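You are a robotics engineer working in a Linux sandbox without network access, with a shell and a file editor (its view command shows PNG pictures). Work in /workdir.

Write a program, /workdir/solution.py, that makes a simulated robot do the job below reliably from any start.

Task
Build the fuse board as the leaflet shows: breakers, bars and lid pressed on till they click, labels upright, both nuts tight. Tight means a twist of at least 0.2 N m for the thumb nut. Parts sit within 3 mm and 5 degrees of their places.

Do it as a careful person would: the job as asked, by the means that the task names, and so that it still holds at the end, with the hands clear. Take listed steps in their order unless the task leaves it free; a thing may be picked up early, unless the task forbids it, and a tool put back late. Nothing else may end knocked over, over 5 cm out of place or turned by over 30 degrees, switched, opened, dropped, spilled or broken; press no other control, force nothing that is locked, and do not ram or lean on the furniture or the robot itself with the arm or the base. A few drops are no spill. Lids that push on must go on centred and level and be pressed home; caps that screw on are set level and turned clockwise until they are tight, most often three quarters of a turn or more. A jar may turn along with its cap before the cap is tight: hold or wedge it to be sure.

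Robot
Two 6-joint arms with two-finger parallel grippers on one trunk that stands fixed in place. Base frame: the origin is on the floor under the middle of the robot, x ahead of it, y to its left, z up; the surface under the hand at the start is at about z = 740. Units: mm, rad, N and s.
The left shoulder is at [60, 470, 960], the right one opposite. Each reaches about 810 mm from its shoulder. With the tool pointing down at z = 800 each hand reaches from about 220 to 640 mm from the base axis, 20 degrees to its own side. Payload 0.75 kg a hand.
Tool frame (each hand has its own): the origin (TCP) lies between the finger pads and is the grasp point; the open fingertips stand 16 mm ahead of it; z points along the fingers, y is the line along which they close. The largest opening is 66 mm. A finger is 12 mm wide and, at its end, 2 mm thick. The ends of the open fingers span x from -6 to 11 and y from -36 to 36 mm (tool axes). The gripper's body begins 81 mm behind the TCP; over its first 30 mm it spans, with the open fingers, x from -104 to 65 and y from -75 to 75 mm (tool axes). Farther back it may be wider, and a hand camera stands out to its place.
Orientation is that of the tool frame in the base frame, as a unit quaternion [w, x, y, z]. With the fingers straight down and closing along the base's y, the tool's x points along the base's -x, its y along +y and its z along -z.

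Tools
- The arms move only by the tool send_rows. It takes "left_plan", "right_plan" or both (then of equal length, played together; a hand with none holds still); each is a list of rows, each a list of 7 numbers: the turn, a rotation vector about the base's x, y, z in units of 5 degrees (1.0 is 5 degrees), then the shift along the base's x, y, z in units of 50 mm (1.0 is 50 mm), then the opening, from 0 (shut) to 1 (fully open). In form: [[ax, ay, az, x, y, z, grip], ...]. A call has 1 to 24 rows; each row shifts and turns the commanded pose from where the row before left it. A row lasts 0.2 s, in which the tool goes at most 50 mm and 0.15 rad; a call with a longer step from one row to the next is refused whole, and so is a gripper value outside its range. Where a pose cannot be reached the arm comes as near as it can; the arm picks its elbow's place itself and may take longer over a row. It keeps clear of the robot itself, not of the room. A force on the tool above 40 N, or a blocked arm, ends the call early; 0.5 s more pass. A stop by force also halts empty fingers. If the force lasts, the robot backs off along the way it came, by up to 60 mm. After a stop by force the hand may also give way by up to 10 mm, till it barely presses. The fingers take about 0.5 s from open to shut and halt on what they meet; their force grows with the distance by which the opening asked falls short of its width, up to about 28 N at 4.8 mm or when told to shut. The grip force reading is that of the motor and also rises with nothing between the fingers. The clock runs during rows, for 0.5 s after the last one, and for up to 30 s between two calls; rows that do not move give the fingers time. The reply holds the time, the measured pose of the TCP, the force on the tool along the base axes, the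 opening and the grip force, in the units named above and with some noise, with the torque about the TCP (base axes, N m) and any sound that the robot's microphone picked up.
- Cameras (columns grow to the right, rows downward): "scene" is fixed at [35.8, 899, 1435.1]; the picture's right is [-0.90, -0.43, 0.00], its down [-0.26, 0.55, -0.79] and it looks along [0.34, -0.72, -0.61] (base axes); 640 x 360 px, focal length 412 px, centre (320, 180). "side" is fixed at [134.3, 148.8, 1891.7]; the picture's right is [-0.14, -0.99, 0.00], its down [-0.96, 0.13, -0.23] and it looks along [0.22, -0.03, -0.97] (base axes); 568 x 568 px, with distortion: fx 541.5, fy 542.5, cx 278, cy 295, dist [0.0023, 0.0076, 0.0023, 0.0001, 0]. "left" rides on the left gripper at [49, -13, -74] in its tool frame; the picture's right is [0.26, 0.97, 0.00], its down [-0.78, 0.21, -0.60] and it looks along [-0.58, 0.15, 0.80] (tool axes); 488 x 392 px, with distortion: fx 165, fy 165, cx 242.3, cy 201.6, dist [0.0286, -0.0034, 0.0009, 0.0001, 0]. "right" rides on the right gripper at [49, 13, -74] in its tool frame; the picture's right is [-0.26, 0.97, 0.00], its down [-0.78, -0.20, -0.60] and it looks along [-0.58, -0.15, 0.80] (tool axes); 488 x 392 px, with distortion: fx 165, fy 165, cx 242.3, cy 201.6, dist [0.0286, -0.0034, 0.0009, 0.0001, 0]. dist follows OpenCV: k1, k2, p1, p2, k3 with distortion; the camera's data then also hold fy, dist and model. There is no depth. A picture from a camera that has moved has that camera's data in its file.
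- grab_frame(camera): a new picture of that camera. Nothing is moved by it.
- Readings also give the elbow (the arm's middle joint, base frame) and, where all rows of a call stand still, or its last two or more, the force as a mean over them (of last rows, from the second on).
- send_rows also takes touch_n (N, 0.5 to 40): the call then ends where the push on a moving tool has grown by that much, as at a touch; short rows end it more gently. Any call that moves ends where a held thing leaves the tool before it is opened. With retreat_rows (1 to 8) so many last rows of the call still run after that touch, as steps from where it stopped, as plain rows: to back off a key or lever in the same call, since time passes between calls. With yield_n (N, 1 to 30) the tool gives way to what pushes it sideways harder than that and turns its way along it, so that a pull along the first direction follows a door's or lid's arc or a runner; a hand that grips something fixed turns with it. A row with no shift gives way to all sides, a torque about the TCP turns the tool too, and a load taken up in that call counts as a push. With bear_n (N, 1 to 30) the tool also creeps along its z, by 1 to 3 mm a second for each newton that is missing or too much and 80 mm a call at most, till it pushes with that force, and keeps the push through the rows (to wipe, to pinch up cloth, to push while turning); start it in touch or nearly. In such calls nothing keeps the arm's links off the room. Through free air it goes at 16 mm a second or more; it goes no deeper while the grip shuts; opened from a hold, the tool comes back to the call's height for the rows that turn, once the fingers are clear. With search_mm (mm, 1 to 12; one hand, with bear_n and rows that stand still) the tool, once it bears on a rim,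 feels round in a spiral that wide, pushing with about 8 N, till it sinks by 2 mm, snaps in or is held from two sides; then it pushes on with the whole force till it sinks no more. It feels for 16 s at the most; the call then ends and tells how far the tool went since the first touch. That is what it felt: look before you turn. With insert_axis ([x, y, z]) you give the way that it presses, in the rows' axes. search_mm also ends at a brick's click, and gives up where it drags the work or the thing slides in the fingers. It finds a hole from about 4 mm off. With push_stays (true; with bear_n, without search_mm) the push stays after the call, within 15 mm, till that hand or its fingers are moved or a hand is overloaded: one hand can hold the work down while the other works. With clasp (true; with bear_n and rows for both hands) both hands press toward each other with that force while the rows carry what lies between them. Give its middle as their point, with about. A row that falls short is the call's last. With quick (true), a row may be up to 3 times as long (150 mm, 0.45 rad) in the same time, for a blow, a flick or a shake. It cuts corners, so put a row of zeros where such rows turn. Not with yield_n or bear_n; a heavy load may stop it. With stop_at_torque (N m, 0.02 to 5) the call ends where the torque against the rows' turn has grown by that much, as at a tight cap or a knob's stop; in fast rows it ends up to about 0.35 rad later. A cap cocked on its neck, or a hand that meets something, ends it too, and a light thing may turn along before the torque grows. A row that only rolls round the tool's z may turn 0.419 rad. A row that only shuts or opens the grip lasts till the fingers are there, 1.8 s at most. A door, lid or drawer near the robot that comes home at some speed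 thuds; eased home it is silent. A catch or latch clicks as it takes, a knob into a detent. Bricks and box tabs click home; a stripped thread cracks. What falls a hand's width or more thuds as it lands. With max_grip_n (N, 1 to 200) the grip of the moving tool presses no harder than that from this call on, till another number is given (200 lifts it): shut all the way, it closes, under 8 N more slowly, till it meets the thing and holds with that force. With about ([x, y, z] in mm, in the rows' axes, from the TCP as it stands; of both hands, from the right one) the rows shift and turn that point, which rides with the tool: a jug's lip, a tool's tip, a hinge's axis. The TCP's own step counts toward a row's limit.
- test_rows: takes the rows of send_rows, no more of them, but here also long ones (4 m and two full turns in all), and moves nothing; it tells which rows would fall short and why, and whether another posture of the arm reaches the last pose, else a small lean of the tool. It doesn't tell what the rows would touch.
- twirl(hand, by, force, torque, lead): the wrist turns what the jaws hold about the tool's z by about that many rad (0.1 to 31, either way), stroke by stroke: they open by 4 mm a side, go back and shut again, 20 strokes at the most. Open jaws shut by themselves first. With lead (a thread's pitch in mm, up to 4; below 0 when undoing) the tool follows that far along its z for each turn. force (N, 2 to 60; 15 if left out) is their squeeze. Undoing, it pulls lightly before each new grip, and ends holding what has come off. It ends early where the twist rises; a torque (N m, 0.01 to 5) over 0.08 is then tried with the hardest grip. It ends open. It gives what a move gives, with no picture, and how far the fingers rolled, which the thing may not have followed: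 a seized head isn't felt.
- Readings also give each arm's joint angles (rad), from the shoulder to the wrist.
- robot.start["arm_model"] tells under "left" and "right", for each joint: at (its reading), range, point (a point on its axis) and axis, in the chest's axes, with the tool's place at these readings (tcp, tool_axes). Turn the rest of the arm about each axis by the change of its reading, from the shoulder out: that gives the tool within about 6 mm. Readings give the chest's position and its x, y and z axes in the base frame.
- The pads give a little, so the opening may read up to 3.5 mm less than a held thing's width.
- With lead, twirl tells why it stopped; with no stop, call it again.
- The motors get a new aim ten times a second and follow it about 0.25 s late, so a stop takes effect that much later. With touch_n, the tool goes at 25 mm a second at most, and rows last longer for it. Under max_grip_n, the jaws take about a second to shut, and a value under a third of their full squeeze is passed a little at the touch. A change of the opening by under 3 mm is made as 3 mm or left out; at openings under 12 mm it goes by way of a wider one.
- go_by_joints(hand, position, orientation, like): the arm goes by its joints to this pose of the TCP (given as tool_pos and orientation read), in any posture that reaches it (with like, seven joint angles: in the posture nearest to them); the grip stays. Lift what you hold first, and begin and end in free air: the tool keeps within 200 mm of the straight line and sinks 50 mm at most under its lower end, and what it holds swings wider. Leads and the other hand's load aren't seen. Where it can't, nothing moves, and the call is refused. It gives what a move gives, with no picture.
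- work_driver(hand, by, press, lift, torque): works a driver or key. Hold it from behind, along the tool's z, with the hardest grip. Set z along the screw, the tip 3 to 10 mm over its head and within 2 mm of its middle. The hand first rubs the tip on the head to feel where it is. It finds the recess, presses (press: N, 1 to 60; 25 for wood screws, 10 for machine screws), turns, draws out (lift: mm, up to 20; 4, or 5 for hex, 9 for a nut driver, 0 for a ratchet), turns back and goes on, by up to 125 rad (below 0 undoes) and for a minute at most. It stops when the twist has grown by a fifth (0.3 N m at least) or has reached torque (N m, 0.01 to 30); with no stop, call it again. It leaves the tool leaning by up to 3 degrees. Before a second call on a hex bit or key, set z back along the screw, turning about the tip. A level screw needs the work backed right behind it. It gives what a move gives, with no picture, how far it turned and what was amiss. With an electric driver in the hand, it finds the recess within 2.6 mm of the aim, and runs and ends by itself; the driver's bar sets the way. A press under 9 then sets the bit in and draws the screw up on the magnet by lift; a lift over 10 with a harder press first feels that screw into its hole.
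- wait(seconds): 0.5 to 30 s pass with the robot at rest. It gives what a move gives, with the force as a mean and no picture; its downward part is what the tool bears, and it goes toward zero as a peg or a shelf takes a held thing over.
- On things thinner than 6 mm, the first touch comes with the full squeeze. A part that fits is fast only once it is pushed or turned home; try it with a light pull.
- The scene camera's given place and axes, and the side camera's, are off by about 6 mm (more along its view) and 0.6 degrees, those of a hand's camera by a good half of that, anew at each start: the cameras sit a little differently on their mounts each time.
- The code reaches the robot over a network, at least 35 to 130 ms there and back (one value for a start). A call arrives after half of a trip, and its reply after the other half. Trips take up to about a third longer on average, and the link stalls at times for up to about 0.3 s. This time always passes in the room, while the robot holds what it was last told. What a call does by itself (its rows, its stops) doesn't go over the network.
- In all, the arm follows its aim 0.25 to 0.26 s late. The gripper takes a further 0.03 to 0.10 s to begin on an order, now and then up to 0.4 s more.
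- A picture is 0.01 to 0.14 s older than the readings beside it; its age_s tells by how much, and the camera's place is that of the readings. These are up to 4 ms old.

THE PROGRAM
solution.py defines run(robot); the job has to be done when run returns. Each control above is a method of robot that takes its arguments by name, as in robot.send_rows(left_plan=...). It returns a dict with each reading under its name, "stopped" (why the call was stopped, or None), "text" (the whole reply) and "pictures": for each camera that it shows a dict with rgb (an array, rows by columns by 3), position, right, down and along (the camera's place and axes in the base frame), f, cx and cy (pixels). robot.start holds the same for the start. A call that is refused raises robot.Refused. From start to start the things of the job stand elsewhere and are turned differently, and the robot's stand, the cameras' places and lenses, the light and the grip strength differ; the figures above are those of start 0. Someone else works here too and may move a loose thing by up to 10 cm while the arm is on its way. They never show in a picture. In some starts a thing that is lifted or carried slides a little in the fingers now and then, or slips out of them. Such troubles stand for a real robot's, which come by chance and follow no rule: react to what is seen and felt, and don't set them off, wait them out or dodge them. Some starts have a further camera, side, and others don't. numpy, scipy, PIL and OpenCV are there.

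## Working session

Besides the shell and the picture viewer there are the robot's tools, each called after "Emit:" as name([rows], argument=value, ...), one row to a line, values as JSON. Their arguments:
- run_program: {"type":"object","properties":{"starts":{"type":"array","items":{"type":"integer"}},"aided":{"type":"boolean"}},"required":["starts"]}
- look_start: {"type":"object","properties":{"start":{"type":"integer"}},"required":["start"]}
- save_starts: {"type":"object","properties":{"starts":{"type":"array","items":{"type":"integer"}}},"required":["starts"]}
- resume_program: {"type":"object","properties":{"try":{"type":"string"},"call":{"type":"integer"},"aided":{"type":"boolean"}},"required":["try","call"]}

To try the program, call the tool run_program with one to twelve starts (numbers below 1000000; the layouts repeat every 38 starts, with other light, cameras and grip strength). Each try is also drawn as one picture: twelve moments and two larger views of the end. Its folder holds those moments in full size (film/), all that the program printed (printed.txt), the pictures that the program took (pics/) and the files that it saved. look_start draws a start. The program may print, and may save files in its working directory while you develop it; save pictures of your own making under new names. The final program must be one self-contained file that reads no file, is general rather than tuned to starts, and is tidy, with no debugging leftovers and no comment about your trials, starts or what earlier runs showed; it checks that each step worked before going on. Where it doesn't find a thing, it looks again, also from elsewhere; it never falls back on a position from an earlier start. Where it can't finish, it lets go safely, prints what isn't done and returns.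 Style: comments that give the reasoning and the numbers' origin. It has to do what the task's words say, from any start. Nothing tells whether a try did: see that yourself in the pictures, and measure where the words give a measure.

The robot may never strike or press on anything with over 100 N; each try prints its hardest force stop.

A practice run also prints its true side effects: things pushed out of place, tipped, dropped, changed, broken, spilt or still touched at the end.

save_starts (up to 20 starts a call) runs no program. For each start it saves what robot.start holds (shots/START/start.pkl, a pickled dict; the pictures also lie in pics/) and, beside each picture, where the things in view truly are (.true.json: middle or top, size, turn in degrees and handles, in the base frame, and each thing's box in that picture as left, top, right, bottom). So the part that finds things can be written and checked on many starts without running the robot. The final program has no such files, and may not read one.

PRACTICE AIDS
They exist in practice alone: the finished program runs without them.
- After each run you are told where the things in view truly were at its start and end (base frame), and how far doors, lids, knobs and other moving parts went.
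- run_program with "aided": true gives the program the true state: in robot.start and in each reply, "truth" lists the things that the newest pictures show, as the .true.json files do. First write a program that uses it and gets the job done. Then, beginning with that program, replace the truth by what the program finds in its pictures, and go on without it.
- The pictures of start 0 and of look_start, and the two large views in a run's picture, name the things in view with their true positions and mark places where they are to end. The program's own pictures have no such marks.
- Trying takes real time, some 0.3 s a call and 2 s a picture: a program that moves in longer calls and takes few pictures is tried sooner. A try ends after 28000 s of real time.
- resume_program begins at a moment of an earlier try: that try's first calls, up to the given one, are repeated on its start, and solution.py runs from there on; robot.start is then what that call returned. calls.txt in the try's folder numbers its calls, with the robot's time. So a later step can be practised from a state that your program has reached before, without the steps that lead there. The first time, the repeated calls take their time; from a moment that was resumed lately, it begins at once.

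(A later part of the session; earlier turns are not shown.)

```bash
cd /workdir; cat src/47_find.py src/48_room.py
```

```text
# ---------------------------------------------------------------- finding the parts

# How far a paint's hue strays, as a share of its brightness. Metals mirror their surroundings.
STRAY = np.array([{'mat': .02, 'smoke': .03, 'wood': .04, 'white': .03, 'grey': .03, 'steel': .04, 'brass': .09,
                   'copper': .09}.get(name, .06) for name in PAINT], np.float32)
# The least and most brightness of a face that looks up and of one that doesn't, as shares of its paint's.
SHADES = np.log([[{'brass': (.4, 1.7), 'copper': (.55, 1.5), 'mat': (.55, 1.2), 'smoke': (.8, 1.15),
                   'black': (.4, 1.7)}.get(name, (.68, 1.3)) for name in PAINT],
                 [{'brass': (.3, 1.3), 'smoke': (.65, 1.05), 'black': (.25, 1.2)}.get(name, (.3, .95))
                  for name in PAINT]]).astype(np.float32)
# The ways in which a part can rest on the flat, as turns from upright.
UPRIGHT, ON_SIDE, ON_BACK = [np.eye(3)], [rot(X * np.pi / 2), rot(X * -np.pi / 2)], [rot(X * np.pi)]
ON_END = [rot(Y * np.pi / 2), rot(Y * -np.pi / 2)]
RESTS = {'grommet': UPRIGHT + ON_END[:1], 'neutral': UPRIGHT + ON_END[:1], 'earth': UPRIGHT + ON_END[:1],
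         'sleeve': UPRIGHT + ON_SIDE[:1], 'nut': UPRIGHT, 'cover': UPRIGHT, 'lid': UPRIGHT,
         'comb': UPRIGHT + ON_END[1:] + [rot(Y * 54 * DEG)], **{kind: UPRIGHT + ON_SIDE for kind in MODULES}}
# And those that a part only comes to by a fall.
MISHAPS = {'grommet': ON_SIDE[:1], 'neutral': ON_SIDE[:1] + ON_BACK, 'earth': ON_SIDE[:1] + ON_BACK, 'sleeve': [],
           'nut': ON_SIDE[:1], 'cover': [], 'lid': ON_END[:1], 'comb': ON_BACK, **{kind: ON_END for kind in MODULES}}
# The paint by which each kind is first picked out.
TELLTALE = {'grommet': 'black', 'neutral': 'blue', 'earth': 'green', 'sleeve': 'black', 'nut': 'brass',
            'comb': 'copper', 'cover': 'white', 'lid': 'smoke', **{k: sort[1] for k, sort in MODULES.items()}}
# Poses that look much like a part's true one: a module turned about, the comb off by a tooth, the lid off along.
HALF_TURN = pose(rot(Z * np.pi))
LOOK_ALIKES = {'comb': [pose(p=Y * y) for y in (-18, 18)], 'lid': [pose(p=Y * y) for y in (-10, 10)],
               **{kind: [HALF_TURN] for kind in MODULES if kind != 'blank'}}
# The large and plain come first, so that a small part isn't seen in a piece or a shadow of another.
TIERS = (['cover'], ['main', 'trip', 'orange', 'blue', 'green'], ['blank'], ['comb', 'neutral', 'earth'], ['nut'],
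         ['grommet', 'sleeve'], ['lid'])
# The doubt about a part that rests on level ground.
RESTING = spreads((3, 3, 0.3), (0.5, 0.5, 5))


def is_there(part, agreement, least):
    """Whether at least that share of a part's edges was found. Those of the clear lid are faint."""
    shown, matched = agreement
    return matched >= (2 * least - 0.7 if part.kind == 'lid' else least) * (shown + 5)


class Relief:
    """The height of the table and of some things on it, on a grid of 1 mm that reaches from trunk to leaflet."""

    def __init__(self, things):
        self.corner = np.array([-440, -640])
        self.map = np.full((760, 1320), MAT[2][0], np.float32)
        pieces = [place(thing.T, corners) for thing in things
                  for corners, solid in zip(thing.shape.corners, thing.shape.solid) if solid]
        for corners in sorted(pieces, key=lambda corners: corners[:, 2].max()):
            outline = cv2.convexHull(((corners[:, :2] - self.corner)[:, ::-1] * 16).astype(np.int32))
            cv2.fillConvexPoly(self.map, outline, corners[:, 2].max(), cv2.LINE_4, 4)

    def cells(self, points):
        return tuple(np.clip(points[..., k] - self.corner[k] + 0.5, 0, self.map.shape[k] - 1).astype(np.int32)
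                     for k in (0, 1))

    def under(self, points):
        return self.map[self.cells(points)]

    def footing(self, shape, poses):
        """Points on a shape and the ground under them, 2 mm inward: a part may lie right beside a step."""
        points = place(poses, shape.skin)
        return points, self.under(points + 2 * unit((place(poses, shape.middle)[..., None, :] - points) * (1, 1, 0)))

    def level(self, shape, poses):
        return np.ptp(self.footing(shape, poses)[1], axis=-1) < 1

    def settle(self, shape, rests, poses):
        """Poses let down till the shape touches. On level ground it also falls into the nearest way of resting."""
        ups = np.array(rests)[:, 2]
        up = np.einsum('kij,kj->ki', poses[:, :3, :3], ups[(poses[:, 2, :3] @ ups.T).argmax(1)])
        turn = unit(np.cross(up, Z)) * (np.arccos(np.clip(up[:, 2], -1, 1)) * self.level(shape, poses))[:, None]
        poses = nudged(poses @ pose(p=shape.middle), np.c_[0 * turn, turn]) @ pose(p=-shape.middle)
        points, ground = self.footing(shape, poses)
        return shifted(poses, Z * (ground - points[..., 2]).max(-1)[:, None])


def pixel_worth(depth):
    """A close view tells more than a far one, but far less than its many pixels would have it."""
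    return np.minimum(depth / 250, 1) ** 1.5


class Evidence:
    """For every second pixel of a view: the log likelihood of each paint, on a face that looks up or not."""

    def __init__(self, view):
        self.view, self.layers = view, {}
        grid = np.stack(np.meshgrid(np.arange(0, view.width, 2), np.arange(0, view.height, 2)), -1)
        self.columns, self.slopes = grid.shape[1], view.slopes(grid)
        self.pixels = view.image[::2, ::2].reshape(-1, 3)
        self.burnt = (view.raw[::2, ::2].max(2) > 245).ravel()
        self.likely = np.stack([self.likelihood(paint, k) for k, paint in enumerate(RGB)], 1)
        # What lies beyond the known things may have any colour, and so may a nut's side, which mirrors the ground.
        self.likely[:, [COLOUR['none'], COLOUR['mirror']]] = -1
        self.bare = self.likely[:, COLOUR['smoke']].copy()
        # The lid lets half of the light through.
        self.over_wood = self.likelihood(RGB[COLOUR['smoke']] + (RGB[COLOUR['wood']] - RGB[COLOUR['mat']]) / 2,
                                         COLOUR['smoke'])

    def likelihood(self, paint, k):
        along, bright = self.pixels @ unit(paint), norm(self.pixels, axis=1)
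        stray = (STRAY[k] + 0.1 * self.burnt).astype(np.float32)
        hue = (bright ** 2 - along ** 2) / (2.5 + stray * bright) ** 2
        shade = np.log((along + 1) / norm(paint))
        low, high = SHADES[:, k, :1], SHADES[:, k, 1:]
        beyond = (np.maximum(low - shade, 0) + np.maximum(shade - high, 0)) / 0.15
        # A paint that strays further claims each colour less. A few pixels fit nothing: glints, print, edges.
        return np.log(np.exp(-0.5 * (hue + beyond ** 2)) * (0.04 / stray) + 0.04)

    def layer(self, thing, T):
        """The pixels that a thing covers at a pose in the camera's frame, with its depth and paint at each."""
        depth, who, colour, normal = trace([(thing, T)], self.slopes)
        hit = np.flatnonzero(who == 0)
        return hit, depth[hit], colour[hit] + len(RGB) * (normal[hit] @ self.view.T[2, :3] < 0.7)

    def explain(self, things):
        """Notes the depth of the known things and how well their paints fit, pixel by pixel."""
        count = len(self.slopes)
        self.depth, paint = np.full(count, np.inf, np.float32), np.zeros(count, int)
        for thing, T in self.view.cast_of(things):
            if thing not in self.layers or np.abs(self.layers[thing][0] - T).max() > 0.002:
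                self.layers[thing] = T, *self.layer(thing, T)
            _, hit, depth, paints = self.layers[thing]
            nearer = depth < self.depth[hit]
            self.depth[hit[nearer]], paint[hit[nearer]] = depth[nearer], paints[nearer]
            if thing.kind == 'table':
                self.likely[:, COLOUR['smoke']] = np.where(paint == COLOUR['wood'], self.over_wood, self.bare)
        self.fits = self.likely.reshape(-1, count)[paint, np.arange(count)]

    def judge(self, thing):
        """How much better the picture is explained with a part than without, and the area that it shows; then
        both for its telltale paint alone."""
        hit, depth, paints = self.layer(thing, inv(self.view.T) @ thing.T)
        worth = 4 * pixel_worth(depth) * (depth < self.depth[hit] + 1)
        better = worth * (self.likely.reshape(-1, len(self.fits))[paints, hit] - self.fits[hit])
        telling = paints % len(RGB) == COLOUR[TELLTALE[thing.kind]]
        return better.sum(), worth.sum(), better @ telling, worth @ telling

    def weigh(self, shape, poses):
        """The same for a shape at many poses, roughly: from the spots on its faces."""
        T = (inv(self.view.T) @ poses).astype(np.float32)
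        gain, shown = np.zeros((2, len(T)))
        middle = place(T, shape.middle)
        reach = shape.radius * self.view.f[0] / np.maximum(middle[:, 2], 1)
        some = np.flatnonzero((middle[:, 2] > 10) & self.view.shows(self.view.pixels(middle), -1.5 * reach))
        T, turns = T[some], T[some, :3, :3].swapaxes(1, 2)
        spots = shape.spots.astype(np.float32) @ turns + T[:, None, :3, 3]
        slant = -dot(shape.facing.astype(np.float32) @ turns, spots)
        which, spot = np.nonzero((slant > 0) & (spots[..., 2] > 10))
        spots, slant = spots[which, spot], slant[which, spot]
        pixels = self.view.pixels(spots)
        inside = self.view.shows(pixels, 1.5)
        u, v = (pixels / 2 + 0.5).astype(int).T * inside
        index = v * self.columns + u
        area = (shape.areas[spot] * slant * self.view.f[0] ** 2 / spots[:, 2] ** 3
                * (inside & (spots[:, 2] < self.depth[index] + 3)))
        aside = (poses[some, 2, :3] @ shape.facing.T)[which, spot] < 0.7
        better = self.likely[aside.astype(int), shape.tints[spot], index] - self.fits[index]
        worth = area * pixel_worth(spots[:, 2])
        gain[some], shown[some] = np.bincount(which, worth * better, len(T)), np.bincount(which, worth, len(T))
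        return gain, shown

    def seeds(self, colour, count):
        """Rays through pixels that this paint fits better than the known things do, and where they meet those."""
        better = self.likely[:, COLOUR[colour]].max(0) - self.fits
        better = cv2.erode(better.reshape(-1, self.columns), np.ones((2, 2))).ravel()
        some = np.flatnonzero((better > 1) & np.isfinite(self.depth) & (self.depth > 95))
        some = dice.permutation(some)[:count]
        rays = np.c_[self.slopes[some], np.ones(len(some))] @ self.view.T[:3, :3].T
        return rays, self.view.T[2, 3] + rays[:, 2] * self.depth[some]


class Search:
    """Seeks parts in some views by their paint, among the things that are known."""

    def __init__(self, scene, evidence, fallen=False):
        self.scene, self.evidence, self.relief = scene, evidence, Relief(scene.built)
        self.rests = {kind: RESTS[kind] + MISHAPS[kind] * fallen for kind in RESTS}

    def explain(self, things):
        for e in self.evidence:
            e.explain(things)

    def weigh(self, kind, poses):
        return sum(np.array(e.weigh(SHAPES[kind], poses)) for e in self.evidence)

    def judge(self, thing):
        return sum(np.array(e.judge(thing)) for e in self.evidence)

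    def trials(self, kind, count):
        """Resting poses that put a spot of the kind's telltale paint on a pixel of that paint."""
        shape, poses = SHAPES[kind], [np.zeros((0, 4, 4))]
        marks = shape.spots[shape.tints == COLOUR[TELLTALE[kind]]]
        for e in self.evidence:
            rays, grounds = e.seeds(TELLTALE[kind], count)
            if not len(rays):
                continue
            rays, grounds = (np.repeat(a, min(count // len(a), 30), 0) for a in (rays, grounds))
            R = spin(2, dice.uniform(0, 7, len(rays))) @ dice.choice(self.rests[kind], len(rays))
            T = pose(R, Z * (np.clip(grounds, -8, 80) - (R @ shape.hull.T)[:, 2].min(1))[:, None])
            mark, eye = place(T, dice.choice(marks, len(rays))[:, None])[:, 0], e.view.T[:3, 3]
            poses.append(shifted(T, eye + rays * ((mark[:, 2] - eye[2]) / rays[:, 2])[:, None] - mark))
        poses = np.vstack(poses)
        x, y, _ = place(poses, shape.middle).T
        return poses[(x > TABLE[0][0] - 10) & (x < 170) & (y > TABLE[1][0]) & (y < TABLE[1][1])]

    def polish(self, kind, poses):
        """The resting pose near the given ones that explains the pictures best."""
        shape, rests = SHAPES[kind], self.rests[kind]
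        centre, back = pose(p=shape.middle), pose(p=-shape.middle)

        def settle(middles):
            return self.relief.settle(shape, rests, middles @ back) @ centre

        def score(middles):
            # Of two poses that fit alike, the one that tips less is the likelier.
            gain, shown = self.weigh(kind, middles @ back)
            return gain - 0.15 * shown * np.arccos(np.clip(middles[:, 2, :3] @ np.array(rests)[:, 2].T, -1, 1)).min(1)

        tip, step = min(10, 300 / shape.radius), 3 + shape.radius / 15
        middles = climb(score, settle(poses @ centre), spreads((step, step, 0), (tip, tip, 14)), 3, 10, 14, settle)
        return climb(score, middles[:30], spreads((2.5, 2.5, 0), (tip, tip, 5)), 4, 5, 20, settle)[0] @ back

    def offers(self, kind, places):
        """Poses for a part of this kind at so many likely places."""
        shape, found = SHAPES[kind], []
        poses = self.trials(kind, 2000 // (len(self.evidence) + 1) + 400)
        if len(poses):
            poses = poses[np.argsort(-self.weigh(kind, poses)[0])]
        for _ in range(places):
            if not len(poses):
                break
            near = norm(place(poses - poses[0], shape.middle), axis=1) < max(0.55 * shape.radius, 24)
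            # Each way of resting is tried by itself, or the first to fit well would crowd out a better one.
            rest = (poses[:, 2, :3] @ np.array(self.rests[kind])[:, 2].T).argmax(1)
            found += [Thing(kind, self.polish(kind, poses[near & (rest == k)][:40])) for k in np.unique(rest[near])]
            poses = poses[~near]
        return found

    def mark(self, thing):
        """How good a find is, or zero if it is none. A clean fit counts for more than a wide one."""
        gain, shown, telling, painted = self.judge(thing)
        if gain < max(0.5 * shown, 100) or telling < 0.3 * painted or self.overlaps(thing.shape, thing.T):
            return 0
        return gain * np.sqrt(gain / shown)

    def overlaps(self, shape, T):
        """Whether a shape at T would reach deep into another thing."""
        core = place(T, shape.middle + 0.6 * (shape.spots - shape.middle))
        return any((thing.shape.outside(place(inv(thing.T), core)) < 0).mean() > 0.15 for thing in self.scene.things)

    def likeliest(self, part):
        """A part's pose, or a look-alike of it if that fits the paints better; the edges fit both."""
        poses = [part.T] + [part.T @ slip for slip in LOOK_ALIKES.get(part.kind, [])]
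        return max(poses, key=lambda T: self.judge(Thing(part.kind, T))[0])

    def take(self, part, T, least):
        """Puts a part at a pose found by its paint and makes that exact by its edges, if those are there."""
        belief, level = self.scene.belief, self.relief.level(part.shape, T)
        part.local, part.parent = T, self.scene.bench
        for _ in range(3):
            belief.admit(part, RESTING if level else spreads(3, 8))
            edges = belief.fit([e.view for e in self.evidence], self.scene.things, [part], 8, 4)
            T, part.local = part.local, self.likeliest(part)
            if np.allclose(T, part.local):
                break
        belief.loosen(part, spreads((1, 1, 0.2), (0.3, 0.3, 2)) if level else spreads(2, 3))
        if not is_there(part, sum(e.agreement(part) for e in edges), least):
            part.local = None
        return part.local is not None

    def find(self, parts, bars=(0.6, 0.52, 0.4)):
        """Places those of the lost parts that the pictures show."""
        # A true find mostly shows over 0.6 of its edges, a false one under 0.5. Less is put up with at last.
        for kinds, least in itertools.product(TIERS, bars):
            waiting = [part for part in parts if part.kind in kinds and part.local is None]
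            if not waiting:
                continue
            self.explain(self.scene.things)
            offers = []
            for kind in sorted({part.kind for part in waiting}):
                offers += self.offers(kind, 1 + sum(TELLTALE[part.kind] == TELLTALE[kind] for part in waiting))
            for mark, offer in sorted(((self.mark(o), o) for o in offers), key=lambda entry: -entry[0]):
                part = next((part for part in waiting if part.kind == offer.kind and part.local is None), None)
                if part and mark and self.mark(offer) > 0.5 * mark and self.take(part, offer.T, least):
                    self.explain(self.scene.things)


# ---------------------------------------------------------------- room for the hand

def gripper_balls():
    """Balls that fill the gripper: middle in the tool's frame, radius, and the finger (1, -1) that carries it."""
    finger = [(17, 14.5, -48, 11), (10, 16, -70, 12), (-10, 16, -70, 12)]
    for z in (15.5, 12, 8, 3, -3, -10, -18, -26, -35, -45, -55):
        back, front, inner, outer = (np.interp(-z, (-15.75, 35, 57), ends) for ends in
                                     ((-2.35, -20.7, -28.5), (7.55, 17.8, 18), (0, 5, 6.5), (1.4, 23.1, 24)))
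        r = min(int((15.75 - z) / 12), 4)
        finger += [(x, y, z, r) for x in np.linspace(back + r, front - r, int((front - back) / (6 + 2 * r)) + 2)
                   for y in (inner + r, outer - r)]
    rail = [(x, y, -96, 15) for x in (-8, 8) for y in range(-60, 61, 20)]
    camera = [ball for side in (1, -1) for ball in ((54, 14 * side, -82, 17), (32, 10 * side, -95, 15))]
    body = [(-84, 0, -130, 28), (-50, 0, -145, 22), (0, 0, -140, 38), (0, 0, -200, 45)]
    balls = np.array([(x, side * y, z, r, side) for x, y, z, r in finger for side in (1, -1)]
                     + [(*ball, 0) for ball in rail + camera + body], np.float32)
    return balls[:, :3], balls[:, 3].astype(np.int32), balls[:, 4]


BALLS, RADII, CARRIERS = gripper_balls()
# The jaws open by at least this much more than what they hold: twice the error of a move on either side.
PLAY = 6
# The room that a hand may have to spare, in steps.
SPARES = 0, 2, 4, 7


def balls_at(opening):
    return BALLS + np.multiply.outer(np.multiply.outer(opening, CARRIERS / 2), Y).astype(np.float32)


class Room(Relief):
    """A relief with copies in which all things have grown sideways by 0 to 60 mm."""

    def __init__(self, things):
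        super().__init__(things)
        self.grown = np.empty((61, *self.map.shape), np.uint8)
        self.grown[0] = np.clip(self.map + 10.5, 0, 255)
        for k in range(60):
            # Crosses and squares by turns add up to an octagon.
            kernel = cv2.getStructuringElement(cv2.MORPH_RECT if k % 2 else cv2.MORPH_CROSS, (3, 3))
            self.grown[k + 1] = cv2.dilate(self.grown[k], kernel)

    def headroom(self, points, radii, spare):
        """How far the lowest of some balls is above whatever is under it or within spare mm of that."""
        return (points[..., 2] - radii + 10 - self.grown[(radii + spare, *self.cells(points))]).min(-1)

    def leeway(self, T, openings):
        """For hands at many poses: how many of the steps of spare room each has. None means that it collides."""
        steps = np.zeros(len(T), int)
        for first in range(0, len(T), 1000):
            some = np.arange(first, min(first + 1000, len(T)))
            points = place(T[some].astype(np.float32), balls_at(openings[some]))
            for spare in SPARES:
                free = self.headroom(points, RADII, spare) > 0.3
                some, points = some[free], points[free]
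                steps[some] += 1
        return steps
```

```bash
cd /workdir; cat src/50_motion.py src/60_plan.py
```

```text
# ---------------------------------------------------------------- moving an arm

# A joint trails its command by this much (rad) for friction, whichever way it last went.
FRICTION = np.array([2.8, 21, 7, 2.6, 4, 3.9]) * 1e-3
# The joints' stiffness in N m / rad, from how the force reading grows as the command goes beyond a touch.
STIFFNESS = np.array([50, 330, 280, 95, 46, 13])
# The shoulder's range ends just beyond this.
SHOULDER_END = 1.215


class Trouble(Exception):
    """Something went otherwise than planned; the step in hand is looked at afresh."""


def eased(path, lengths):
    """Rows along a path whose legs take so many rows each at full speed. The first and last go at half speed."""
    way = np.r_[0, np.cumsum(lengths + 1e-9)]
    steps = np.ones(int(np.ceil(way[-1] + 0.9)))
    steps[[0, -1]] = 0.5
    marks = np.cumsum(steps) / steps.sum() * way[-1]
    return np.stack([np.interp(marks, way, column) for column in path.T], 1)


class Arm:
    """Drives one hand. The commands lead the wanted joint angles by what sag and friction will take off them."""

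    def __init__(self, robot, scene, name):
        self.robot, self.scene, self.name = robot, scene, name
        self.hand, self.tool = scene.hands[name], scene.hands[name].tool
        self.way, self.bias, self.grip, self.clicks = np.zeros(6), np.zeros(6), 1.0, 0
        self.in_step, self.free = False, False
        self.note(robot.start)
        self.aim = self.tool.q + self.sag(self.tool.q)

    def note(self, reply):
        # The tool's pose is read more finely than the joints are.
        rough = read_joints(reply, self.name)
        self.tool.q = np.clip(self.tool.solve(read_pose(reply, self.name)), rough - 0.02, rough + 0.02)
        self.reply, self.hand.opening = reply, reply[self.name + '_opening']
        self.clicks += bool(re.search('heard.*(snap|click)', reply['text']))

    def call(self, control, **arguments):
        try:
            self.note(getattr(self.robot, control)(**arguments))
        except self.robot.Refused as refusal:
            raise Trouble(f'{control} was refused: {refusal}')

    def sag(self, q):
        """What the arm's weight takes off each joint, as measured: in mrad, by levers in units of 100 mm."""
        T, axes, points = self.tool.chain(q)
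        lever = lambda joint, point: np.cross(point - points[joint], -Z) @ axes[joint] / 100
        elbow, wrist, tip = points[2], points[3], T[:3, 3]
        return 1e-3 * np.array([0, -31.9 - 11 * lever(1, elbow) + 5.3 * lever(1, wrist), 11.8 - 5.8 * lever(2, wrist),
                                -4 * lever(3, tip), -0.5 - 3.1 * lever(4, tip), 1])

    def sync(self):
        """Rows only add to the command, which is unknown at the start and after a stop; this sets it outright."""
        T = self.tool.chain(self.aim)[0]
        x, y, z, w = Rotation.from_matrix(T[:3, :3]).as_quat()
        self.call('go_by_joints', hand=self.name, position=T[:3, 3].tolist(), orientation=[w, x, y, z],
                  like=np.insert(self.aim, 2, 0).tolist())
        self.in_step = True

    def send(self, aims, grips=None, **options):
        """Plays commanded joint angles, one a row."""
        T = self.tool.chain(np.vstack([self.aim, aims]))[0]
        rows = np.c_[turn_of(T[1:, :3, :3] @ T[:-1, :3, :3].swapaxes(1, 2)) / (5 * DEG),
                     np.diff(T[:, :3, 3], axis=0) / 50, np.broadcast_to(self.grip if grips is None else grips, len(aims))]
        for first in range(0, len(rows), 24):
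            part = rows[first:first + 24]
            self.call('send_rows', **{self.name + '_plan': part.tolist()}, **options)
            self.aim, self.grip = aims[first + len(part) - 1], part[-1, 6]
            if self.reply['stopped'] or 'out of reach' in self.reply['text']:
                self.aim, self.in_step = self.tool.q, False
                raise Trouble(f'the {self.name} arm fell short: {self.reply["stopped"] or "out of reach"}')

    def follow(self, path, speed=42, rest=1, grip=None, force=0, touch=False, **options):
        """Takes the joints along a path of readings, at speed mm a row. Unless the hand may touch something, it
        learns from where they come to rest."""
        start, path = self.tool.q, np.vstack([self.tool.q, path])
        T = self.tool.chain(path)[0]
        turns = norm(turn_of(T[1:, :3, :3] @ T[:-1, :3, :3].swapaxes(1, 2)), axis=1)
        lengths = norm(np.diff(T[:, :3, 3], axis=0), axis=1), 350 * turns, 200 * np.abs(np.diff(path, axis=0)).max(1)
        wanted = eased(path, np.max(lengths, 0) / speed)
        # What the last command had beyond the model is kept in the joints that go on the same way.
        aims, way, lead = [], self.way, self.aim - start - self.sag(start) - self.bias - FRICTION * self.way
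        lead, self.free = np.clip(lead, -0.008, 0.008) * self.free, False
        for q, step in zip(wanted, np.diff(wanted, axis=0, prepend=[start])):
            self.way = np.clip(self.way + step / 0.001, -1, 1)
            lead = lead * np.where(np.abs(step) > 0.0005, 0.8, 1) * (np.abs(self.way + way) > 0.5)
            aims.append(q + self.sag(q) + self.bias + FRICTION * self.way + lead + self.strain(q, force))
        self.send(self.within_limits(np.array(aims + aims[-1:] * rest)), grip, **options)
        self.free = self.in_step and not touch
        if self.free:
            gone = np.minimum(np.abs(self.tool.q - start) / 0.004, 1) * np.abs(self.way)
            self.bias += 0.1 * gone * np.clip(wanted[-1] + lead - self.tool.q, -0.006, 0.006) - 0.01 * self.bias

    def within_limits(self, aims):
        """Halves rows that would go further than a row may: 50 mm and 0.15 rad."""
        aims[:, 1] = np.minimum(aims[:, 1], SHOULDER_END)
        for _ in range(5):
            T = self.tool.chain(np.vstack([self.aim, aims]))[0]
            steps = np.array([gap(a, b) for a, b in zip(T, T[1:])])
            long = np.flatnonzero((norm(steps[:, :3], axis=1) > 49.5) | (norm(steps[:, 3:], axis=1) > 0.148))
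            if not len(long):
                return aims
            aims = np.insert(aims, long, (np.vstack([self.aim, aims])[long] + aims[long]) / 2, 0)
        raise Trouble(f'the {self.name} arm has no smooth way there')

    def straight(self, A, B):
        """Joint readings along the straight way from one true pose to another."""
        step = gap(A, B)
        count = int(max(norm(step[:3]) / 6, norm(step[3:]) / 0.04)) + 1
        return self.tool.joints(nudged(A, np.outer(np.arange(1, count + 1) / count, step)))

    def line(self, *stops, speed=20, **options):
        path = np.vstack([self.straight(A, B) for A, B in zip([self.tool.T, *stops], stops)])
        if self.tool.margin(path[-1]) < -0.12 or np.abs(np.diff(path, axis=0)).max(initial=0) > 1:
            raise Trouble(f'the {self.name} arm can not reach there')
        self.follow(path, speed, **options)

    def outline(self):
        """Balls round the open hand and what it holds, in the tool's frame."""
        held = self.hand.held
        if held is None:
            return balls_at(OPEN), RADII
        skin = place(held.local, held.shape.skin)
        return np.vstack([balls_at(self.hand.opening), skin]), np.r_[RADII, np.zeros(len(skin), int)]

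    def above(self, T, room, least, way=Z):
        """The first pose over T, by least mm or more, with room all round; or the last that the arm reaches."""
        heights = np.arange(0, 160, 5)
        poses, (points, radii) = shifted(T, np.outer(heights, way)), self.outline()
        enough = (room.headroom(place(poses, points), radii, 10) > 5) & (heights >= least)
        beyond = self.tool.margin(self.tool.joints(poses[1:])) < -0.06
        return poses[(enough | np.r_[beyond, True]).argmax()]

    def travel(self, T, sky, opening=None):
        """Goes straight up, across by the joints, and straight down to T. The shoulder lifts it over what is high."""
        if not self.in_step:
            self.line(self.above(self.tool.T, sky, 0))
            self.sync()
        start, (points, radii) = self.tool.T, self.outline()
        ends = np.array([self.above(start, sky, 0), self.above(T, sky, 0)])
        way, lifts = np.linspace(*self.tool.joints(ends), 25), np.outer(np.arange(0, 0.5, 0.025), np.eye(6)[1])
        poses = self.tool.at(way[:, None] - lifts).reshape(-1, 4, 4)
        needed = lifts[np.minimum(sky.headroom(place(poses, points), radii, 10), 3).reshape(25, -1).argmax(1)]
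        needed = (needed - 0.03 * np.abs(np.arange(25) - np.arange(25)[:, None])[..., None]).max(1)
        way[1:-1] -= needed[1:-1]
        self.follow(np.vstack([self.straight(start, ends[0]), way, self.straight(ends[1], T)]),
                    34 if self.hand.held else 44, grip=None if opening is None else opening / OPEN)

    def strain(self, q, force, twist=0):
        """By how much the commands must lead the joints for the pads to push down so hard, and turn clockwise."""
        T, axes, points = self.tool.chain(q)
        pads = place(T, PADS)
        return np.array([axis @ (np.cross(pads - point, -Z * force) / 1000 - Z * twist)
                         for axis, point in zip(axes, points)]) / STIFFNESS

    def press(self, T, force, rows=3, rest=1):
        """Pushes straight down at pose T. A command that merely lay lower would also push sideways, and slide."""
        q, self.free = self.tool.joints(T), False
        self.way = np.clip((self.tool.joints(shifted(T, -Z * 3)) - q) / 0.001, -1, 1) * (force > 0)
        aim = q + self.sag(q) + self.bias + FRICTION * self.way + self.strain(q, force)
        self.send(self.within_limits(np.vstack([np.linspace(self.aim, aim, rows + 1)[1:]] + [aim] * rest)))

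    def twist(self, poses, torque):
        """Turns the hand through poses while it presses down a little. Tells whether it got to the end."""
        try:
            self.follow(self.tool.joints(poses), 48, force=3, touch=True, stop_at_torque=torque)
        except Trouble as trouble:
            if 'torque' not in str(trouble):
                raise
            return False
        self.press(self.tool.T, 0, rows=1, rest=0)
        return True

    @property
    def load(self):
        return norm(self.reply[self.name + '_contact_force'])

    def jaws(self, opening):
        self.send(np.tile(self.aim, (2, 1)), min(opening / OPEN, 1))

    def look(self):
        picture = self.robot.grab_frame(camera=self.name)['pictures'][self.name]
        return self.scene.see(self.hand, picture)


# ---------------------------------------------------------------- planning

BAR_HOLDS = ([(Y, 55.5, (x, 0, 22), abs(x) / 4) for x in (0, 2.5, -2.5)]
             + [(X, 13.4, (0, y, 21), 0.5 + abs(y) / 7) for y in (0, 20, -20)]
             + [(Z, 33.4, (x, 0, 16.7), 2) for x in (2.5, -2.5)])
# Where a part may be held: the line along which the jaws close, its width there, the middle of the pads, and a
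# cost. Holds beside the middle keep the fingertips off the mat where a thin part lies flat.
HOLDS = {
    **{kind: [(X, 44.2, (0, y, 58.5), 0.6 * (y != 0)) for y in (0, 3 * slots, -3 * slots)]
       + [(Y, 18 * slots - 1.5, (0, 0, 56), 1)]
       + [(Z, 47.3, (x, y, 23.6), 3) for x in (33, -33) for y in (3 * slots, -3 * slots)] for kind, (slots, _) in MODULES.items()},
    'neutral': BAR_HOLDS, 'earth': BAR_HOLDS,
    'grommet': [(X, 12.6, (0, 0, z), 0) for z in (13.5, 9)]
    + [(axis, width, (x, 0, 11.2), 0.5) for axis, width in ((Y, 28.5), (Z, 22.4)) for x in (2.5, -2.5)],
    'sleeve': [(X, 15.8, (0, y, z), abs(y) / 4) for y in (0, 2.5, -2.5) for z in (10, 30)] + [(Z, 39.8, (0, 0, 19.9), 4)],
    'nut': [(X, 25.3, (0, 0, z), 0) for z in (5.5, 10.5)] + [(Z, NUT_HEIGHT, (0, 0, 8), 4)],
    # The comb's teeth leave room for a finger only at the ends of its spine, or between two of them.
    'comb': [(X, 9.8, (0, y, 24), 3) for y in (75.5, -75.5)] + [(Y, 7.2, (13, y, 25.2), 0) for y in (9, -9)]
    + [(Z, 23.8, (2, 0, 11.9), 2)],
    'cover': [(X, 8.4, (x, 0, 43), 0) for x in (FIN_X, -FIN_X)],
    'lid': [(X, 57.3, (0, y, 14), abs(y) / 10) for y in (0, 25, -25, 50, -50)],
}
ROUND = 'sleeve', 'nut'
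# The ways in which a part may be put down between two legs, if more than upright.
SET_DOWN = {'grommet': UPRIGHT + ON_END + ON_SIDE, 'neutral': UPRIGHT + ON_END, 'earth': UPRIGHT + ON_END,
            'sleeve': UPRIGHT * 3 + ON_SIDE[:1], **{kind: UPRIGHT + ON_SIDE for kind in MODULES}}
# A leg is one pick and one place. Costs are in the same units: risk and time, by judgement.
LEG_COST, CRAMP_COSTS = 8, np.array([np.inf, 7, 3, 1, 0])
HOVER, NUT_OPENING = 40, 36
# Square grasps are tried first, then those that are askew by these degrees as well.
SKEWS = (), (8, 15), (8, 15, 22, 28)
DOWN = np.diag([-1., 1, -1])
ATTITUDES = np.array([rot(spin(2, towards * DEG) @ X * lean * DEG) @ spin(2, yaw * DEG) @ DOWN
                      for lean in range(0, 64, 7) for towards in range(0, 360, 15) for yaw in range(0, 360, 30)])


def overturned(kind):
    """The turn that stands a part on its head in the same place."""
    middle = SHAPES[kind].middle
    return pose(p=middle) @ pose(rot(X * np.pi)) @ pose(p=-middle)


def spins(kind):
    """Turns of a round part, which make no difference to it. Half a turn will do: the jaws are alike."""
    return pose(spin(2, np.arange(0, 180, 15) * DEG if kind in ROUND else np.zeros(1)))


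def ways_round(kind):
    """The ways round in which a part fits its seat. Labels, levers and the comb's teeth leave only one."""
    return np.vstack([spins(kind)] + [[HALF_TURN]] * (kind in ('grommet', 'neutral', 'earth', 'blank', 'cover', 'lid')))


@functools.cache
def grasps_of(kind, skews):
    """The poses of the tool in a part's frame at which only the pads meet the part, with width and cost.
    Jaws that close askew by a few degrees still hold by friction, and each degree adds 3 mm to the reach."""
    found, angles, shape = [], np.arange(0, 360, 7.5) * DEG, SHAPES[kind]
    tilts = [(0, 1)] + list(itertools.product(np.outer(skews, (1, -1)).ravel(), (1, 2)))
    for (axis, width, point, cost), sense, (skew, about) in itertools.product(HOLDS[kind], (1, -1), tilts):
        across, tilt = np.roll(axis, 1), rot(np.roll(axis, about) * skew * DEG)
        R = tilt @ rot(np.outer(angles, axis)) @ np.c_[np.cross(sense * axis, across), sense * axis, across]
        # The pads, 10 mm wide, meet the part's corners, or their edges meet its faces. Friction holds to 30 degrees.
        cornerwise, edgewise = np.ptp(shape.hull @ tilt @ axis), width / np.cos(skew * DEG) + 0.18 * abs(skew)
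        if skew and edgewise < cornerwise and abs(skew) + np.arctan(10 / width) / DEG > 30:
            continue
        width = min(cornerwise, edgewise)
        poses = pose(R, point - R @ PADS)
        points = place(poses, balls_at(min(width + PLAY, OPEN)))
        clear = (shape.outside(points.reshape(-1, 3)).reshape(len(poses), -1) > RADII + 0.3).all(1)
        found += [(T, width, cost + (skew / 7) ** 2) for T in poses[clear & (width < OPEN - 4)]]
    return tuple(np.array(column) for column in zip(*found))


# A hand takes a part, which lies at start, in a grasp and brings it to goal: its seat, if the leg is the last.
Leg = collections.namedtuple('Leg', 'cost hand part start grasp width goal last')


class Planner:
    """Weighs poses of the hands among all things but one part, and finds that part's way to its seat."""

    def __init__(self, scene, part=None):
        self.scene, self.part, self.names = scene, part, list(scene.hands)
        self.room = Room([thing for thing in scene.things if thing is not part] + scene.hazards)

    def effort(self, T, widths, rise):
        """The cost for either hand of being at poses T, and of coming there from rise mm above."""
        slack = np.array([hand.tool.slack(T, rise) for hand in self.scene.hands.values()])
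        leeway, some = np.zeros(len(T), int), np.flatnonzero(slack.max(0) > 0)
        leeway[some] = self.room.leeway(T[some], np.minimum(np.broadcast_to(widths, len(T))[some] + PLAY, OPEN))
        # Best are fingers that point down, jaws that close level and a camera that looks down on the work.
        bearing = 4 * (1 + T[:, 2, 2]) + 6 * T[:, 2, 1] ** 2 + 2 * (1 + T[:, 2, :3] @ (-0.6, 0, 0.8))
        return np.where(slack > 0, bearing + CRAMP_COSTS[leeway] + 3 * np.exp(-np.abs(slack) / 0.08), np.inf)

    def costs(self, poses, grasps, widths, rise=HOVER):
        """The effort by hand, pose of the part and grasp."""
        flat = poses.reshape(-1, 4, 4)
        down, skew = (flat[:, 2, :3] @ grasps[:, :3, k].T for k in (2, 1))
        i, j = np.nonzero((down < -0.25) & (np.abs(skew) < 0.75))
        costs = np.full((2, len(flat), len(grasps)), np.inf, np.float32)
        costs[:, i, j] = self.effort(flat[i] @ grasps[j], widths[j], rise)
        return costs.reshape(2, *poses.shape[:-2], len(grasps))

    def spots(self, count):
        """Random poses of the part on bare mat, most of them where both arms reach, and the cost of each."""
        shape, tries = self.part.shape, 12 * count
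        R = spin(2, dice.uniform(0, 7, tries)) @ dice.choice(SET_DOWN.get(self.part.kind, UPRIGHT), tries)
        shoulders = place(self.scene.base.T, SHOULDER * (1, 0, 1))
        middles = np.c_[dice.triangular(MAT[0][0], MAT[0][0], MAT[0][1], tries),
                        shoulders[1] + dice.laplace(0, 150, tries)]
        poses = pose(R, np.c_[middles - (R @ shape.middle)[:, :2], -(R @ shape.hull.T)[:, 2].min(1)])
        points = place(poses, np.vstack([shape.hull, shape.spots[::2]])) * (1, 1, 0)
        on_mat = (SHAPES['mat'].outside(points.reshape(-1, 3) - 4 * Z).reshape(tries, -1) < -3.9).all(1)
        some = np.flatnonzero(on_mat & (self.room.headroom(points, 0, 8) >= 0))[:count]
        return poses[some], 1.0 * (self.room.headroom(points[some], 0, 18) < 0)

    def starts(self):
        """The part's pose, in all turns that are the same to it. One of them has a round part's x level."""
        T, kind = self.part.T, self.part.kind
        if kind not in ROUND:
            return T[None]
        T = T @ pose(spin(2, np.arctan2(-T[2, 0], T[2, 1])))
        return np.vstack([T @ spins(kind), T @ overturned(kind) @ spins(kind)])

    def grasps(self, skews):
        """The part's grasps with their widths, and their costs by hand: more for those like one that failed."""
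        grasps, widths, charges = grasps_of(self.part.kind, skews)
        charges = np.tile(charges, (2, 1))
        for name, failed in self.part.failed:
            charges[self.names.index(name)] += 3 * ((grasps[:, :3, :3] * failed[:3, :3]).sum((1, 2)) > 2.85)
        return grasps, widths, charges

    def first_leg(self, seat, rise, skews, count=500):
        """The first leg of the cheapest way to a seat, by up to three places on the mat."""
        kind, (grasps, widths, charges) = self.part.kind, self.grasps(skews)
        starts, seats = self.starts(), seat @ ways_round(kind)
        picking, seating = self.costs(starts, grasps, widths), self.costs(seats, grasps, widths, rise)
        # By hand and grasp: the cost of the rest of the way once the part is held so, and where it goes next.
        direct = seating.min(1)
        onward, via, opening = direct, None, picking.min(1) + charges + LEG_COST
        if (opening + direct).min() > opening.min() + direct.min() + LEG_COST + 2:
            spots, crowding = self.spots(count // 4 if kind in ROUND else count)
            spots = spots[:, None] @ spins(kind)
            there = self.costs(spots, grasps, widths)
            for _ in range(3 * (len(spots) > 0)):
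                beyond = (there + (charges + LEG_COST + onward)[:, None, None]).min((0, 2, 3)) + crowding
                via = (there + beyond[:, None, None]).reshape(2, -1, len(grasps))
                onward = np.minimum(direct, via.min(1))
        h, g = np.unravel_index((opening + onward).argmin(), direct.shape)
        last = direct[h, g] <= onward[h, g]
        goal = seats[seating[h, :, g].argmin()] if last else spots.reshape(-1, 4, 4)[via[h, :, g].argmin()]
        return Leg((opening + onward)[h, g], self.names[h], self.part, starts[picking[h, :, g].argmin()],
                   grasps[g], widths[g], goal, last)

    def any_spot(self, grasps, widths, so_far, shunned):
        """The best hand, grasp and spot for putting the part down, away from a point. so_far is by hand and grasp."""
        spots, crowding = self.spots(400)
        crowding += np.maximum(130 - norm(place(spots, self.part.shape.middle) - shunned, axis=1), 0) / 5
        total = self.costs(spots, grasps, widths) + crowding[:, None] + so_far[:, None]
        if not np.isfinite(total).any():
            raise Trouble(f'there is no place to put the {self.part.kind} down')
        h, s, g = np.unravel_index(total.argmin(), total.shape)
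        return h, g, spots[s]

    def leg_aside(self, shunned):
        grasps, widths, charges = self.grasps(SKEWS[1])
        starts = self.starts()
        picking = self.costs(starts, grasps, widths)
        h, g, spot = self.any_spot(grasps, widths, picking.min(1) + charges, shunned)
        return Leg(0, self.names[h], self.part, starts[picking[h, :, g].argmin()], grasps[g], widths[g], spot, False)

    def can_hold(self, poses, rise):
        """Whether a hand can hold the part at one of some poses."""
        return np.isfinite(self.costs(poses, *self.grasps(SKEWS[-1])[:2], rise)).any()

    def pointing(self, point, tip, opening, rise, charge):
        """The best hand and pose for having the tool's point tip at a point. charge adds to the attitudes' costs."""
        T = pose(ATTITUDES, point - ATTITUDES @ tip)
        total = self.effort(T, opening - PLAY, rise) + charge
        if not np.isfinite(total).any():
            raise Trouble(f'no hand reaches {np.round(point)}')
        h, k = np.unravel_index(total.argmin(), total.shape)
        return self.names[h], T[k]

    def strokes(self, seat):
        """The hand and the row of poses, clockwise about a nut's seat, that give the longest stroke."""
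        grasps, widths, _ = grasps_of('nut', SKEWS[0])
        grasps = grasps[(place(grasps, PADS)[:, 2] > NUT_HEIGHT / 2 + 1) & (grasps[:, 2, 2] < -0.55)]
        # Two laps, so that no stroke is cut in two where the angles begin anew.
        nuts = seat @ pose(spin(2, -np.arange(0, 720, 5) * DEG))
        costs = self.costs(nuts, grasps, np.full(len(grasps), NUT_OPENING - PLAY))
        best = 0, None, None
        for h, g in np.ndindex(2, len(grasps)):
            q = self.scene.hands[self.names[h]].tool.joints(nuts @ grasps[g])
            smooth = np.r_[True, np.abs(np.diff(q, axis=0)).max(1) < 0.3]
            fine = np.r_[False, (costs[h, :, g] < 9) & smooth, False]
            for first, end in np.flatnonzero(np.diff(fine)).reshape(-1, 2):
                worth = min(end - first, 48) / (4 + costs[h, first:end, g].mean())
                if worth > best[0] and end - first > 5:
                    spare = max(end - first - 48, 0) // 2
                    best = worth, self.names[h], nuts[first + spare:end - spare] @ grasps[g]
        if not best[0]:
            raise Trouble('no hand can turn the nut')
        return best[1:]
```

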